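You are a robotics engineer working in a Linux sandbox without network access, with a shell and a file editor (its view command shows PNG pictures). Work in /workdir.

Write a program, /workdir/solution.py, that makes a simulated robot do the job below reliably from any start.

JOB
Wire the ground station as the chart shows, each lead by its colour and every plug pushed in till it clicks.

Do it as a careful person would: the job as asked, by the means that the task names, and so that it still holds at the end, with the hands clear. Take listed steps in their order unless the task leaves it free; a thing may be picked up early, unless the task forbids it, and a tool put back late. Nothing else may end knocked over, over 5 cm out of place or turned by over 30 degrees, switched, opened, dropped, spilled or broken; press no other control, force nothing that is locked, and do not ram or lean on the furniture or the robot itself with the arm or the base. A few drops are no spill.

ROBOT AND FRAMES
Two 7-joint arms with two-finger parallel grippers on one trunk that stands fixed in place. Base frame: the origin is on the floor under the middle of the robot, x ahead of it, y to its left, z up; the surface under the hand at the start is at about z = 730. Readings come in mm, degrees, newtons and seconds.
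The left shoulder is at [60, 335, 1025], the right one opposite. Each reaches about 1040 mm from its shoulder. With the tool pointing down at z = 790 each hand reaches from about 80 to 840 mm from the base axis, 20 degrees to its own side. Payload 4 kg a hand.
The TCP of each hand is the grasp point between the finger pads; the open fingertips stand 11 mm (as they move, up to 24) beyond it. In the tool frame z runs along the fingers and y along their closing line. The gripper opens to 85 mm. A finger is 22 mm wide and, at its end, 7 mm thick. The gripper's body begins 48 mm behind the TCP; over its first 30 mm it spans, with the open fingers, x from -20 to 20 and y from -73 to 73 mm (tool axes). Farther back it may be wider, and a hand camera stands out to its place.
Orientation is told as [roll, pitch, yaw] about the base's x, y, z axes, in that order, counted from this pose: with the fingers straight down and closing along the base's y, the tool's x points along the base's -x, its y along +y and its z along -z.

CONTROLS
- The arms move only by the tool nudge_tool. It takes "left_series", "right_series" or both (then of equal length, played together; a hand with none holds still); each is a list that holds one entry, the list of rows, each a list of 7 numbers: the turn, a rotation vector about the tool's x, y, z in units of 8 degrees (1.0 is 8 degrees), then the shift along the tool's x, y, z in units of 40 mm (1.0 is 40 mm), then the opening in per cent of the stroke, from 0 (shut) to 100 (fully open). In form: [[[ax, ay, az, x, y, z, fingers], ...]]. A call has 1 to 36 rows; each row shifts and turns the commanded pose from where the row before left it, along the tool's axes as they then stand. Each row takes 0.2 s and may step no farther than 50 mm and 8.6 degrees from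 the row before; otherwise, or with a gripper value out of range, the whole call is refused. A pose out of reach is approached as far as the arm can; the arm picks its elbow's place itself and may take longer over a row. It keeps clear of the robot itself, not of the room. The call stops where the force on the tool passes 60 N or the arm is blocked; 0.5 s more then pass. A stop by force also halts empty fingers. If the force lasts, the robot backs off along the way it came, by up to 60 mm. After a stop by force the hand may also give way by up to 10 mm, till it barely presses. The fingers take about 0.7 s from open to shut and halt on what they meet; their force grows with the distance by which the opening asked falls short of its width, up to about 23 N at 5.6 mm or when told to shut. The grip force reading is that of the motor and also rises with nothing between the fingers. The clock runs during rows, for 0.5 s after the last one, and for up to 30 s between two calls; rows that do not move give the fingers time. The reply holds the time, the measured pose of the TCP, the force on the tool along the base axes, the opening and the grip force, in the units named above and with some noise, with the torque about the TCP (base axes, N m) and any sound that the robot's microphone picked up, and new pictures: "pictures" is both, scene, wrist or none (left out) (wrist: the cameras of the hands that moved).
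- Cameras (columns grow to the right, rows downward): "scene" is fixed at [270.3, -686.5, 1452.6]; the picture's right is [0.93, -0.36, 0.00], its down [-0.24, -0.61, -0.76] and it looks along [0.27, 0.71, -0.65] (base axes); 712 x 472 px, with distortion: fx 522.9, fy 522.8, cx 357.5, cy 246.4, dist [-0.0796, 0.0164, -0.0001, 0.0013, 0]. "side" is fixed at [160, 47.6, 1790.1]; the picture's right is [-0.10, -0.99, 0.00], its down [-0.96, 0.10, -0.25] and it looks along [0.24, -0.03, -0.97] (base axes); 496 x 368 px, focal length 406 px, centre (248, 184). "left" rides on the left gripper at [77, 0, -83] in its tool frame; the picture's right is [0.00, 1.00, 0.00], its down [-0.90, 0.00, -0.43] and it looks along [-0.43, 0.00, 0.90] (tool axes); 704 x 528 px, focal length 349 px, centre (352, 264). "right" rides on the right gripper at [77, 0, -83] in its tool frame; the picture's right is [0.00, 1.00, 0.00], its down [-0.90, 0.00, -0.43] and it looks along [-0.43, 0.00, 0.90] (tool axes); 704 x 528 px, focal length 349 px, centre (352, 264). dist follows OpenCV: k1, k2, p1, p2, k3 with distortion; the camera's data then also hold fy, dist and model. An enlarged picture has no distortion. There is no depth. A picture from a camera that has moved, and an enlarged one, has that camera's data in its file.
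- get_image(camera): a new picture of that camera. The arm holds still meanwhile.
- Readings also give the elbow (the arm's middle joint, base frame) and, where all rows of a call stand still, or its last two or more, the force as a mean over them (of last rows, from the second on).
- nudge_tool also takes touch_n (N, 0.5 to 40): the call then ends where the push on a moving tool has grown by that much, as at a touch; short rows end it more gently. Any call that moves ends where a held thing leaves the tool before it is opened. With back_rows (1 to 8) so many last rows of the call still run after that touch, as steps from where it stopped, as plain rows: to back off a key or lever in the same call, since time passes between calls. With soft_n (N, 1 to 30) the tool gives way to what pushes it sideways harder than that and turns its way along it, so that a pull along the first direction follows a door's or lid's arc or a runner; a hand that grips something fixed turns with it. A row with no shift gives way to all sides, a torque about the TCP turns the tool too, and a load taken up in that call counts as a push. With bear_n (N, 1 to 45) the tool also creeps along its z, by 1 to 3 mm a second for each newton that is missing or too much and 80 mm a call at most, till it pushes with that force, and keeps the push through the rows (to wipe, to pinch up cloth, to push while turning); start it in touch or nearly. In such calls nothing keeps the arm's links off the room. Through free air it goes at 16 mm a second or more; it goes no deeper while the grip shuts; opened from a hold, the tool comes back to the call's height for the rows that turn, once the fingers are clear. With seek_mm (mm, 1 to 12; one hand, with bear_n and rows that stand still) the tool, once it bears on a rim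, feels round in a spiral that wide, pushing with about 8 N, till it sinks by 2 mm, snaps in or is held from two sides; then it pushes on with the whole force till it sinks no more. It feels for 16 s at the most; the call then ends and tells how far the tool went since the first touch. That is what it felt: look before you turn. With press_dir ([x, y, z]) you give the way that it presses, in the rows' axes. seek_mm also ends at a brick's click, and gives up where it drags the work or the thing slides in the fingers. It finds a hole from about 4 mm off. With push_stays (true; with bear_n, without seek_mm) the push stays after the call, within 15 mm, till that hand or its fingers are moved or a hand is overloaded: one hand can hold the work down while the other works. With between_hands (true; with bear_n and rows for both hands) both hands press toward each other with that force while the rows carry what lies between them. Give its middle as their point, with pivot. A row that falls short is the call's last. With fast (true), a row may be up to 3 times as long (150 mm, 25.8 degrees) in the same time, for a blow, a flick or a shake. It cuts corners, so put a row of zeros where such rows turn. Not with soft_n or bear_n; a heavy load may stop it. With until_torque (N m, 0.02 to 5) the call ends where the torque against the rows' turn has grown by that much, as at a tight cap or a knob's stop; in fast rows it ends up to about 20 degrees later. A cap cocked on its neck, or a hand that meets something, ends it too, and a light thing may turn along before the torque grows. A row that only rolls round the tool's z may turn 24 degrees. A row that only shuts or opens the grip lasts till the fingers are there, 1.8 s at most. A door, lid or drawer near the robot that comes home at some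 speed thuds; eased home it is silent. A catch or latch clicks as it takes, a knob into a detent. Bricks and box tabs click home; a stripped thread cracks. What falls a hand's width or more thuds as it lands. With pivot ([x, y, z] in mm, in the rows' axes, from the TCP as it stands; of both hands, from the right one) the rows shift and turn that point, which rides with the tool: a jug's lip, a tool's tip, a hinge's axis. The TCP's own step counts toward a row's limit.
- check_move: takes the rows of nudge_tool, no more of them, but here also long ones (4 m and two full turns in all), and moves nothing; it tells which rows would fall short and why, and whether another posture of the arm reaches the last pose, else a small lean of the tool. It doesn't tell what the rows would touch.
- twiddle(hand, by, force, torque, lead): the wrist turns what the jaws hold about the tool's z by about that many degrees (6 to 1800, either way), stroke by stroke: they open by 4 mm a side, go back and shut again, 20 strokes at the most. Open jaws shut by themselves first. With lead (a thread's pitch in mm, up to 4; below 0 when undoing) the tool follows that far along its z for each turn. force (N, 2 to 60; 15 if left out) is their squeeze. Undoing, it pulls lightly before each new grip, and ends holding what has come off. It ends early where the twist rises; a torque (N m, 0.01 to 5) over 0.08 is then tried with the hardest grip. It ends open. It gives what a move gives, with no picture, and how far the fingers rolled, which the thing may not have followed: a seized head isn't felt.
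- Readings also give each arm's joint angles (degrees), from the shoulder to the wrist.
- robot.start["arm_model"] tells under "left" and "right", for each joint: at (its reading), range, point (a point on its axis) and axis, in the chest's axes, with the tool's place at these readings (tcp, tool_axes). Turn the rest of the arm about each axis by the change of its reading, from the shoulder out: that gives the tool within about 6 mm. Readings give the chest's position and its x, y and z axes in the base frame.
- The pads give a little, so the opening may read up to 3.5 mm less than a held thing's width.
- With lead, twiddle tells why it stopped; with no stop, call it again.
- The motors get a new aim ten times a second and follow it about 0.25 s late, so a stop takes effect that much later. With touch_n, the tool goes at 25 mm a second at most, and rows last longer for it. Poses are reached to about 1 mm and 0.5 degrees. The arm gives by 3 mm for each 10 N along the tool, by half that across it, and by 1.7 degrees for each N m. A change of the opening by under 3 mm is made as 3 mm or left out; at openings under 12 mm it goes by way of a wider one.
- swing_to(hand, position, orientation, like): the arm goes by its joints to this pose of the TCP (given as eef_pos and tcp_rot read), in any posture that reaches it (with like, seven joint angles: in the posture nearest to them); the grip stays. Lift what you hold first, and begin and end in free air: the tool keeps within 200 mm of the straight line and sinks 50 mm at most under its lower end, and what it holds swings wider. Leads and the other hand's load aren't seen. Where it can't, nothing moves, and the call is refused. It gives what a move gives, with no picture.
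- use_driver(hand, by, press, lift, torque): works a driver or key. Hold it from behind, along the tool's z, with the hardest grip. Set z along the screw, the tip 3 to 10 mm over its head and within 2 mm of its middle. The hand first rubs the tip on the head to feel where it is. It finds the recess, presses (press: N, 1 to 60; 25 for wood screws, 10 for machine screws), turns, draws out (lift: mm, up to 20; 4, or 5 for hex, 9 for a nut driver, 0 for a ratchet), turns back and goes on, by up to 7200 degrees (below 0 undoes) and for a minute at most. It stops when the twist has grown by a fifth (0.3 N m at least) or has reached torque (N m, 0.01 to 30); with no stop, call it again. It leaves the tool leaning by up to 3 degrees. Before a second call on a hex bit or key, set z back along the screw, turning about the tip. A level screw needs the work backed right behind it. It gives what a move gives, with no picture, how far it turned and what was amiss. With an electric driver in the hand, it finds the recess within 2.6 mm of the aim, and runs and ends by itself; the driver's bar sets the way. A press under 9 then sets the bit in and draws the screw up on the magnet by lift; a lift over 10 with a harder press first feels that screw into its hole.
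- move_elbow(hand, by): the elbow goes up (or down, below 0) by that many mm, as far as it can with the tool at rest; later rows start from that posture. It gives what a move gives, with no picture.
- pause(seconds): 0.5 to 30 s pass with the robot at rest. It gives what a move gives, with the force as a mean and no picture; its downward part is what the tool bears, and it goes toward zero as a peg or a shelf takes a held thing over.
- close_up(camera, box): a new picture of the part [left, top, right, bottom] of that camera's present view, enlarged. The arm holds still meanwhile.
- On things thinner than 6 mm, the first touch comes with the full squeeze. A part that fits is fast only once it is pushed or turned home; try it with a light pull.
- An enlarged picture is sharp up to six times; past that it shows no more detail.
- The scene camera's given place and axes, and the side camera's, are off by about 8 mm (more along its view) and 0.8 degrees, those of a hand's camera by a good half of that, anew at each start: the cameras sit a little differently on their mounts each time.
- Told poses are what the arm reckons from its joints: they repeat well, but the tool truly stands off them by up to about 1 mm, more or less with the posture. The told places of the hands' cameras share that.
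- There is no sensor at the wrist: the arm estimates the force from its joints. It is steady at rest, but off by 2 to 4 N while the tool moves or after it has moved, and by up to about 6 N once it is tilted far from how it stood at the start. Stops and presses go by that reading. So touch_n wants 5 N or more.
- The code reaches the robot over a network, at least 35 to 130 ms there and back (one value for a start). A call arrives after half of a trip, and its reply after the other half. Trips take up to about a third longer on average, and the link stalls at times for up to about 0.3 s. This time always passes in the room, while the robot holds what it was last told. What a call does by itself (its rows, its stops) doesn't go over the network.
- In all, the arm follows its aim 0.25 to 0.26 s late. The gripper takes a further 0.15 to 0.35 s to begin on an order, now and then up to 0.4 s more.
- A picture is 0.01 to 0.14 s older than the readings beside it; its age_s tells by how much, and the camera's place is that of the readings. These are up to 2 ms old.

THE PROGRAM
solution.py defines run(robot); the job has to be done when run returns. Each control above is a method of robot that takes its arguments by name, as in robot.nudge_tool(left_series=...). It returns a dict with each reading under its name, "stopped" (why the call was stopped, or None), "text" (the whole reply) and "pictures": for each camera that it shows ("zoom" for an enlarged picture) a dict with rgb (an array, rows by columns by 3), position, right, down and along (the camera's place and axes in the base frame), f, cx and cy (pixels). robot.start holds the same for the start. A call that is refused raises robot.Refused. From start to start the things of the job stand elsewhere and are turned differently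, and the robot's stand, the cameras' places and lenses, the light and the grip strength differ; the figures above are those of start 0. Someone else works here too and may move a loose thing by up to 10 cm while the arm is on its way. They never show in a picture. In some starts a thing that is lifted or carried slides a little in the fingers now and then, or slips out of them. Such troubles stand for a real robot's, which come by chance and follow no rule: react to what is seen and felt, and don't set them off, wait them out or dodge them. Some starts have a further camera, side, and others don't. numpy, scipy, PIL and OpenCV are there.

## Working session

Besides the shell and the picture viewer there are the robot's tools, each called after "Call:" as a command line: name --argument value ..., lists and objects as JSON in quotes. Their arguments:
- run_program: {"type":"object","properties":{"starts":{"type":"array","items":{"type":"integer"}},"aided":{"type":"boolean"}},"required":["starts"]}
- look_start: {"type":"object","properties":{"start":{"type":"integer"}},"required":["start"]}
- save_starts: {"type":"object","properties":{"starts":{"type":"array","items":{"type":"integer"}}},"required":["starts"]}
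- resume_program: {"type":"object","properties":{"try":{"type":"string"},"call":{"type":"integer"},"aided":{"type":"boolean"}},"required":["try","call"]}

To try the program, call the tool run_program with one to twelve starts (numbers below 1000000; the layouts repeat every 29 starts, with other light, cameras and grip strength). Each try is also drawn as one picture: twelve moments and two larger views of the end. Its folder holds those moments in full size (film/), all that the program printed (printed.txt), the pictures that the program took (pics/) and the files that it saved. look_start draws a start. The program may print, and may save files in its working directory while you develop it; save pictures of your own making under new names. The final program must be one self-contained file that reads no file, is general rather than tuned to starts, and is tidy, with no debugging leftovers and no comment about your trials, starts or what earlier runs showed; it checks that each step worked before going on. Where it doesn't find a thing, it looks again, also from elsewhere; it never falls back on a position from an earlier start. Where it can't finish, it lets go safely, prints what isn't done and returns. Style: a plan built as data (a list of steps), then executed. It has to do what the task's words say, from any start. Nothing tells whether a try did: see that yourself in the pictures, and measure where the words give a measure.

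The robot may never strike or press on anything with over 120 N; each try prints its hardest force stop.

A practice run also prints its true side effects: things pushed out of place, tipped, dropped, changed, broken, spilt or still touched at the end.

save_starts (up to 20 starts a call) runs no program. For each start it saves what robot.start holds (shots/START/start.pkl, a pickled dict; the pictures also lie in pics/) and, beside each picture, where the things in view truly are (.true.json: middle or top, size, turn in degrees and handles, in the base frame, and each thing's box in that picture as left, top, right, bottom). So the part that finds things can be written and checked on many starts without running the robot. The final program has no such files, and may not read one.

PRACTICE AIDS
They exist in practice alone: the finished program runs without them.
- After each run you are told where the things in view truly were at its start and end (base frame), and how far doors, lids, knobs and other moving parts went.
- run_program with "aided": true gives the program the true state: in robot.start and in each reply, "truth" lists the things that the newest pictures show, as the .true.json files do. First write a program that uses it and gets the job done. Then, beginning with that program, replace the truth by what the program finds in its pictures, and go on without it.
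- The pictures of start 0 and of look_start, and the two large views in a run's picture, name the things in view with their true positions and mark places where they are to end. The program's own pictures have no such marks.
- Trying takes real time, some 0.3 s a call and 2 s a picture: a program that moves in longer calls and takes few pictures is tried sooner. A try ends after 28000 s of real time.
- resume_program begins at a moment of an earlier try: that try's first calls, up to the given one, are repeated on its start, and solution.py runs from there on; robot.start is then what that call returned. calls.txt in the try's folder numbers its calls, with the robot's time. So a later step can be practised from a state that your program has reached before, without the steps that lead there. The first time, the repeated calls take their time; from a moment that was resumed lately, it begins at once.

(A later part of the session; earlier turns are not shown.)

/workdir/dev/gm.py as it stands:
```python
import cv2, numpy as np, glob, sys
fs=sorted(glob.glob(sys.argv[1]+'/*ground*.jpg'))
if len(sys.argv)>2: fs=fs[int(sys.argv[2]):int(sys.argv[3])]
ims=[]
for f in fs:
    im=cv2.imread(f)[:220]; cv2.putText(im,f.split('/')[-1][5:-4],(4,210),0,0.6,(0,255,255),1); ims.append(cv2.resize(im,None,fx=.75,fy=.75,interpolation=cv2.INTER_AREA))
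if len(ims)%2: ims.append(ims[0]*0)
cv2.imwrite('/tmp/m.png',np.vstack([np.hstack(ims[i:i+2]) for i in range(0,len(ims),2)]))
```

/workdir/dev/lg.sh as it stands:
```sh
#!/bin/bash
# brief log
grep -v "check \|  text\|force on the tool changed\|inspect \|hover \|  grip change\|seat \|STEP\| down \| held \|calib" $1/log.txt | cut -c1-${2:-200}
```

View /tmp/m.png

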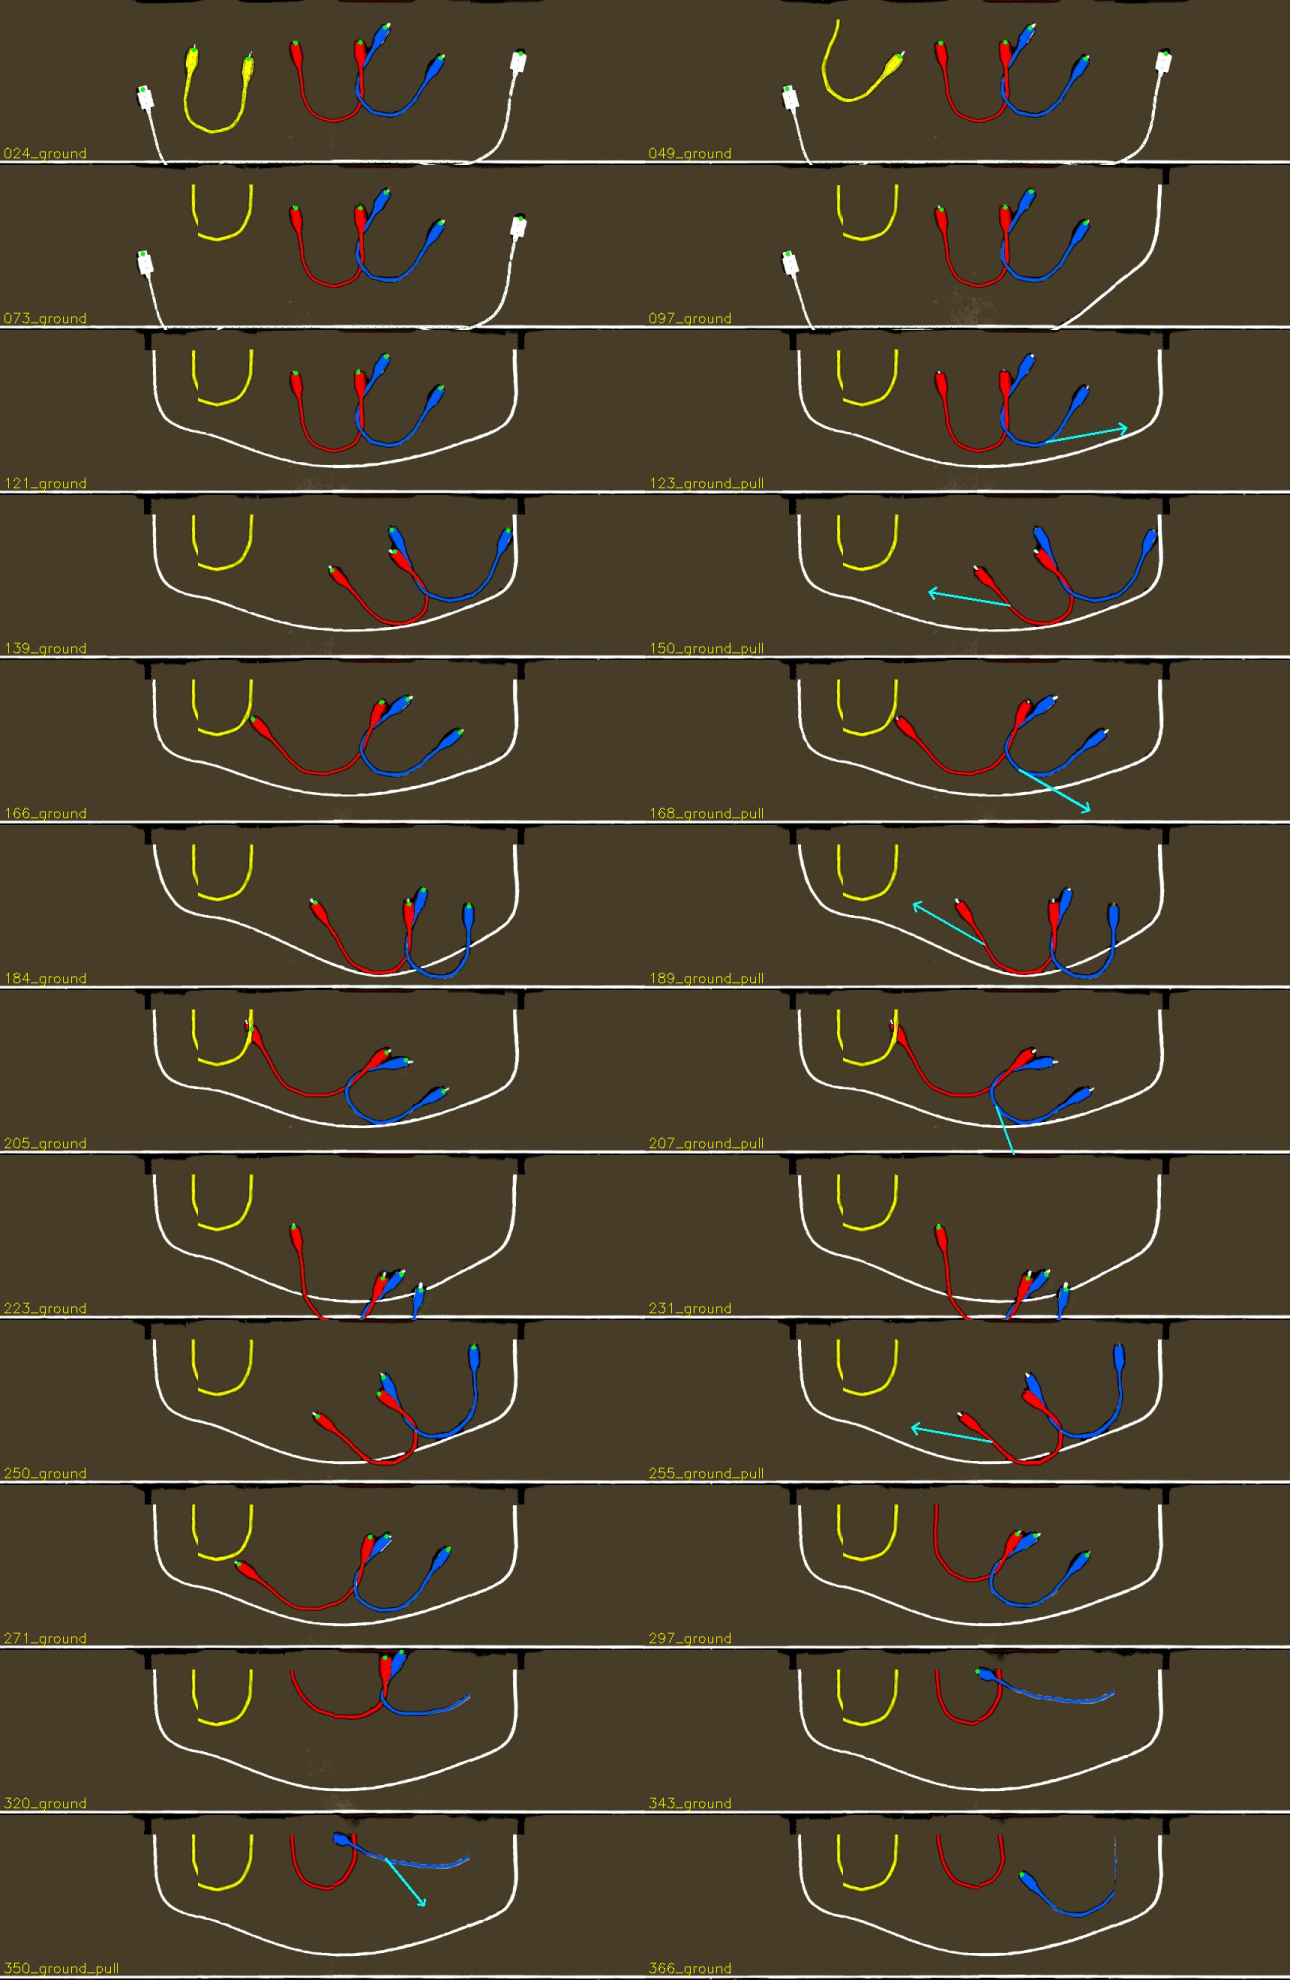

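```bash
cd /workdir; dev/lg.sh runs/009_start12 230 | grep -v "reply  snap\| gap \|WIRED\|touch\|press 20"; grep "grip change" runs/009_start12/log.txt | cut -c1-150; python3 dev/gm.py runs/009_start12; cp /tmp/m.png /tmp/m1.png; python3 dev/gm.py runs/009_start0;  dev/lg.sh runs/009_start0 200 | grep -v "reply  snap\|WIRED\|touch\|press 20"
```

```text
[ 18    13] frame [624.8 251.6 730.1] -0.04
[ 24    21] ends [('y', ' AV IN', 20, {'white': 104.0}), ('y', 'AV OUT', 19, {'white': 87.0}), ('r', 'r 12 V', 20, {'white': 107.0}), ('r', ' OUT A', 19, {'white': 90.0}), ('b', ' OUT B', 29, {'white': 101.0}), ('b', 'r 12 V', 88,
[ 26    29] places [(0.0, 18.0, 0.0, 34.0), (1.8, 15.0, 0.0, 34.0)]
[ 27    29] move right lean -30.00 yaw 12.60 cost 2.75 open 34 None
[ 37    54] PRINT wire_next_plug: the white plug sits badly in the fingers
[ 43    59] ends [('y', ' AV IN', 0, {}), ('y', 'AV OUT', -1, {}), ('r', 'r 12 V', 20, {'white': 164.0}), ('r', ' OUT A', 19, {'white': 107.0}), ('b', ' OUT B', 220, {'white': 42.0}), ('b', 'r 12 V', 19, {'white': 279.0}), ('w', '
[ 45    66] places [(0.0, 18.0, 0.0, 26.0), (1.8, 15.0, 0.0, 26.0)]
[ 46    66] move left lean -25.00 yaw 27.42 cost -1.25 open 26 None
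[ 67   100] ends [('y', ' AV IN', -8, {}), ('r', 'r 12 V', 20, {'white': 166.0}), ('r', ' OUT A', 19, {'white': 108.0}), ('b', ' OUT B', 220, {'white': 42.0}), ('b', 'r 12 V', 19, {'white': 279.0}), ('w', 'SCREEN', 6, {}), ('w', '
[ 69   107] places [(0.0, 18.0, 0.0, 26.0), (1.8, 15.0, 0.0, 26.0)]
[ 70   107] move left lean -25.00 yaw 60.71 cost -1.20 open 26 None
[ 83   132] press 24 [-0.4 -0.3 -1.1] [-22.5   2.3   3.5]
[ 92   145] ends [('r', 'r 12 V', 20, {'white': 165.0}), ('r', ' OUT A', 19, {'white': 108.0}), ('b', ' OUT B', 220, {'white': 40.0}), ('b', 'r 12 V', 19, {'white': 279.0}), ('w', 'SCREEN', 6, {}), ('w', ' VIDEO', 17, {})] -> reco
[ 94   152] places [(0.0, 18.0, 0.0, 34.0), (1.8, 15.0, 0.0, 34.0)]
[ 95   152] move left lean -6.00 yaw 22.77 cost 4.75 open 34 None
[115   190] ends [('r', 'r 12 V', 20, {'white': 159.0}), ('r', ' OUT A', 19, {'white': 96.0}), ('b', ' OUT B', 220, {'white': 42.0}), ('b', 'r 12 V', 19, {'white': 279.0}), ('w', ' VIDEO', 9, {})] -> monitor VIDEO
[117   197] places [(0.0, 18.0, 0.0, 34.0), (1.8, 15.0, 0.0, 34.0)]
[118   197] move right lean -30.00 yaw -7.74 cost 2.75 open 34 None
[137   227] ends [('r', 'r 12 V', 0, {'white': 159.0}), ('r', ' OUT A', -1, {'white': 104.0}), ('b', ' OUT B', 100, {'white': 44.0}), ('b', 'r 12 V', -1, {'white': 276.0})] -> battery OUT A
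[139   233] places [(0.0, 18.0, 0.0, 26.0), (1.8, 15.0, 0.0, 26.0)]
[141   236] move right lean -25.00 yaw -17.05 cost -1.25 open 26 None
[162   268] ends [('r', 'r 12 V', -8, {}), ('b', ' OUT B', 160, {'white': 27.0}), ('b', 'r 12 V', -1, {'white': 289.0})] -> receiver 12 V
[164   272] places [(0.0, 18.0, 0.0, 26.0), (1.8, 15.0, 0.0, 26.0)]
[165   272] move left lean -25.00 yaw 29.47 cost -0.69 open 26 None
[186   305] ends [('b', ' OUT B', 160, {'white': 28.0}), ('b', 'r 12 V', -1, {'white': 288.0})] -> monitor 12 V
[188   310] places [(1.8, 21.0, 0.0, 26.0), (3.2, 18.0, 0.0, 26.0)]
[189   310] move right lean -30.00 yaw -27.67 cost 7.11 open 26 None
[210   348] ends [('b', ' OUT B', 52, {'white': 45.0})] -> battery OUT B
[212   353] places [(83.1, 12.0, -2.5, 25.0), (89.3, 15.0, -2.5, 25.0)]
[213   353] move right lean 0.00 yaw -16.00 cost 39.39 open 22 [30.6 25.7  0. ]
[217   364] pinch at [ 0.6 -0.4 -1.1]
[220   367] pinched 2.40
[221   369] pulled 2.40 [30.8 25.8 -0.4]
[229   379] ends [('b', ' OUT B', 64, {'white': 47.0})] -> battery OUT B
[231   384] places [(104.1, 12.0, -2.5, 25.0), (105.6, 24.0, 0.0, 26.0)]
[232   384] move right lean 0.00 yaw -16.00 cost 40.10 open 22 [30.6 25.7  0. ]
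[236   400] pinch at [ 0.1 -0.4 -1.3]
[239   403] pinched 2.40
[240   405] pulled 2.40 [30.3 26.3  0.6]
[248   415] ends [('b', ' OUT B', 76, {'white': 46.0})] -> battery OUT B
[250   420] places [(101.1, 12.0, -2.5, 25.0), (106.3, 15.0, -2.5, 25.0)]
[251   420] move right lean 0.00 yaw -12.00 cost 39.38 open 22 [30.6 25.7  0. ]
[255   436] pinch at [ 0.1 -0.1 -1.1]
[258   439] pinched 2.40
[259   441] pulled 2.40 [30.2 26.1 -0.7]
[267   452] ends [('b', ' OUT B', 88, {'white': 46.0})] -> battery OUT B
[269   457] places [(103.1, 12.0, -2.5, 25.0), (107.6, 24.0, 0.0, 26.0)]
[270   457] move right lean -25.00 yaw 51.94 cost 106.35 open 26 None
[278   472] PRINT wire_next_plug: the fingers do not hold the blue plug
[284   477] ends [('b', ' OUT B', 40, {'white': 55.0})] -> battery OUT B
[286   482] places [(7.1, 12.0, -2.5, 25.0), (9.8, 15.0, -2.5, 25.0)]
[287   482] move right lean -25.00 yaw 37.93 cost 8.56 open 25 None
[319   529] PRINT All leads are wired.
[319   529] cpu 68.19
[ 34    47]   grip change [-4.9  0.8  2.8] [ -0.3 -14.2  -0.1] socket [ 0.  -0.1  0.1]
[ 53    81]   grip change [-0.3  0.9  0.2] [-0.1 -1.2  0. ] socket [ 0.   0.1 -0.1]
[ 77   124]   grip change [-0.6  0.9  0.1] [-0.2 -0.8  0. ] socket [ 0.   0.  -0.3]
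[102   174]   grip change [-0.9  1.   0.5] [-0.2  0.6  0.1] socket [ 0.   0.1 -0.5]
[125   211]   grip change [-0.6  1.2 -0.4] [-0.2  0.4  0.1] socket [0.  0.1 0.2]
[148   250]   grip change [-0.6  1.4 -0.1] [-0.4  0.8  0.3] socket [ 0.   0.1 -0.3]
[172   287]   grip change [ 0.2  0.7 -0.1] [ 0.4 -0.2 -0. ] socket [ 0.  -0.1 -0.2]
[196   330]   grip change [-0.3  1.5  0.7] [-0.7 -0.5  0.3] socket [0.  0.2 0.2]
[294   497]   grip change [-1.   1.7 -0. ] [-0.6 -0.3  0.4] socket [ 0.   0.3 -0.5]
[ 18    13] frame [524.5 249.1 730.9] -0.00
[ 24    20] ends [('y', ' AV IN', 219, {'red': 211.0}), ('y', 'AV OUT', 221, {'red': 103.0}), ('r', 'r 12 V', 9, {}), ('r', ' OUT A', 9, {}), ('b', ' OUT B', 29, {'white': 102.0}), ('b', 'r 12 V', 29,
[ 26    29] places [(1.3, 18.0, 0.0, 34.0), (2.3, 15.0, 0.0, 34.0)]
[ 27    29] move right lean -10.00 yaw -1.99 cost 8.86 open 34 [ -80. -470.    6.]
[ 41    58] ends [('y', ' AV IN', 219, {'red': 209.0}), ('y', 'AV OUT', 221, {'red': 102.0}), ('r', 'r 12 V', 9, {}), ('r', ' OUT A', 9, {}), ('b', ' OUT B', 29, {'white': 109.0}), ('b', 'r 12 V', 29,
[ 43    66] places [(0.0, 18.0, 0.0, 34.0), (1.8, 15.0, 0.0, 34.0)]
[ 44    66] move left lean -16.00 yaw -0.31 cost 0.75 open 34 None
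[ 65   104] ends [('y', ' AV IN', 219, {'red': 210.0}), ('y', 'AV OUT', 221, {'red': 101.0}), ('r', 'r 12 V', 9, {}), ('r', ' OUT A', 9, {}), ('b', ' OUT B', 29, {'white': 111.0}), ('b', 'r 12 V', 29,
[ 67   112] places [(0.0, 18.0, 0.0, 26.0), (1.8, 15.0, 0.0, 26.0)]
[ 68   112] move right lean -25.00 yaw -1.57 cost -1.25 open 26 None
[ 89   146] ends [('y', ' AV IN', 219, {'red': 271.0}), ('y', 'AV OUT', 221, {'red': 40.0}), ('r', 'r 12 V', 1, {}), ('b', ' OUT B', 29, {'white': 110.0}), ('b', 'r 12 V', 29, {'white': 211.0}), ('w',
[ 91   152] places [(0.0, 18.0, 0.0, 26.0), (1.8, 15.0, 0.0, 26.0)]
[ 92   152] move left lean -25.00 yaw 29.65 cost -0.34 open 26 None
[113   185] ends [('y', ' AV IN', 99, {'red': 303.0}), ('y', 'AV OUT', 161, {'red': 11.0}), ('b', ' OUT B', 29, {'white': 110.0}), ('b', 'r 12 V', 29, {'white': 212.0}), ('w', ' VIDEO', 9, {})] -> mon
[115   192] places [(0.0, 18.0, 0.0, 34.0), (1.8, 15.0, 0.0, 34.0)]
[116   192] move right lean -10.00 yaw -1.27 cost 7.08 open 34 [ -80. -470.    6.]
[130   225] ends [('y', ' AV IN', 99, {'red': 303.0}), ('y', 'AV OUT', 161, {'red': 10.0}), ('b', ' OUT B', 29, {'white': 86.0}), ('b', 'r 12 V', 29, {'white': 229.0}), ('w', ' VIDEO', 21, {})] -> mon
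[132   232] places [(0.0, 18.0, 0.0, 34.0), (1.8, 15.0, 0.0, 34.0)]
[133   232] move right lean -30.00 yaw -16.99 cost 6.76 open 34 None
[154   270] ends [('y', ' AV IN', 99, {'red': 303.0}), ('y', 'AV OUT', 161, {'red': 12.0}), ('b', ' OUT B', 0, {'white': 79.0}), ('b', 'r 12 V', 0, {'white': 86.0})] -> monitor 12 V
[156   277] places [(0.0, 18.0, 0.0, 26.0), (1.8, 15.0, 0.0, 26.0)]
[160   280] move right lean -10.00 yaw 19.94 cost 2.06 open 26 [ -80.  -560.     6.5]
[174   308] ends [('y', ' AV IN', 99, {'red': 303.0}), ('y', 'AV OUT', 161, {'red': 11.0}), ('b', ' OUT B', 0, {'white': 75.0}), ('b', 'r 12 V', 12, {'white': 92.0})] -> battery OUT B
[176   314] places [(0.0, 18.0, 0.0, 26.0), (1.8, 15.0, 0.0, 26.0)]
[177   314] move right lean -16.00 yaw 30.38 cost 0.75 open 26 None
[198   350] ends [('y', ' AV IN', 99, {'red': 303.0}), ('y', 'AV OUT', 161, {'red': 11.0}), ('b', 'r 12 V', 4, {})] -> monitor 12 V
[200   356] places [(0.0, 18.0, 0.0, 26.0), (1.8, 15.0, 0.0, 26.0)]
[201   356] move right lean -30.00 yaw -34.90 cost 5.00 open 26 None
[222   390] ends [('y', ' AV IN', 99, {'red': 304.0}), ('y', 'AV OUT', 61, {})] -> receiver AV OUT
[224   395] places [(86.1, 24.0, -2.5, 25.0), (90.6, 24.0, 0.0, 21.0)]
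[226   398] move right lean 0.00 yaw -22.50 cost 12.73 open 22 [-6.9 39.4  0. ]
[230   405] pinch at [ 0.6  0.2 -1.9]
[233   408] pinched 8.80
[234   410] pulled 8.80 [-6.2 39.6 -0.7]
[242   420] ends [('y', ' AV IN', -1, {}), ('y', 'AV OUT', 13, {})] -> recorder AV IN
[244   423] places [(0.0, 18.0, 0.0, 26.0), (1.8, 15.0, 0.0, 26.0)]
[245   423] move left lean -25.00 yaw -33.23 cost -1.25 open 26 None
[258   451] press 24 [-0.1 -0.4 -1.4] [-24.2   3.3   2.6]
[267   463] ends [('y', 'AV OUT', 4, {})] -> receiver AV OUT
[269   467] places [(0.0, 18.0, 0.0, 26.0), (1.8, 15.0, 0.0, 26.0)]
[270   467] move left lean -25.00 yaw -68.02 cost -0.72 open 26 None
[287   499] gap recorder SCREEN 0.00 [510.0, 250.0, 771.0]
[289   500] gap recorder AV IN -0.75 [513.0, 190.0, 770.0]
[291   502] gap receiver AV OUT -0.50 [513.0, 80.0, 770.0]
[293   503] gap receiver 12 V -0.50 [511.0, 21.0, 770.0]
[295   508] gap battery OUT A -0.50 [511.0, -95.0, 770.0]
[297   509] gap battery OUT B -0.50 [511.0, -155.0, 769.0]
[299   511] gap monitor 12 V -1.00 [511.0, -290.0, 770.0]
[301   512] gap monitor VIDEO -0.75 [511.0, -360.0, 770.0]
[302   514] PRINT All leads are wired.
[302   514] cpu 68.14
```

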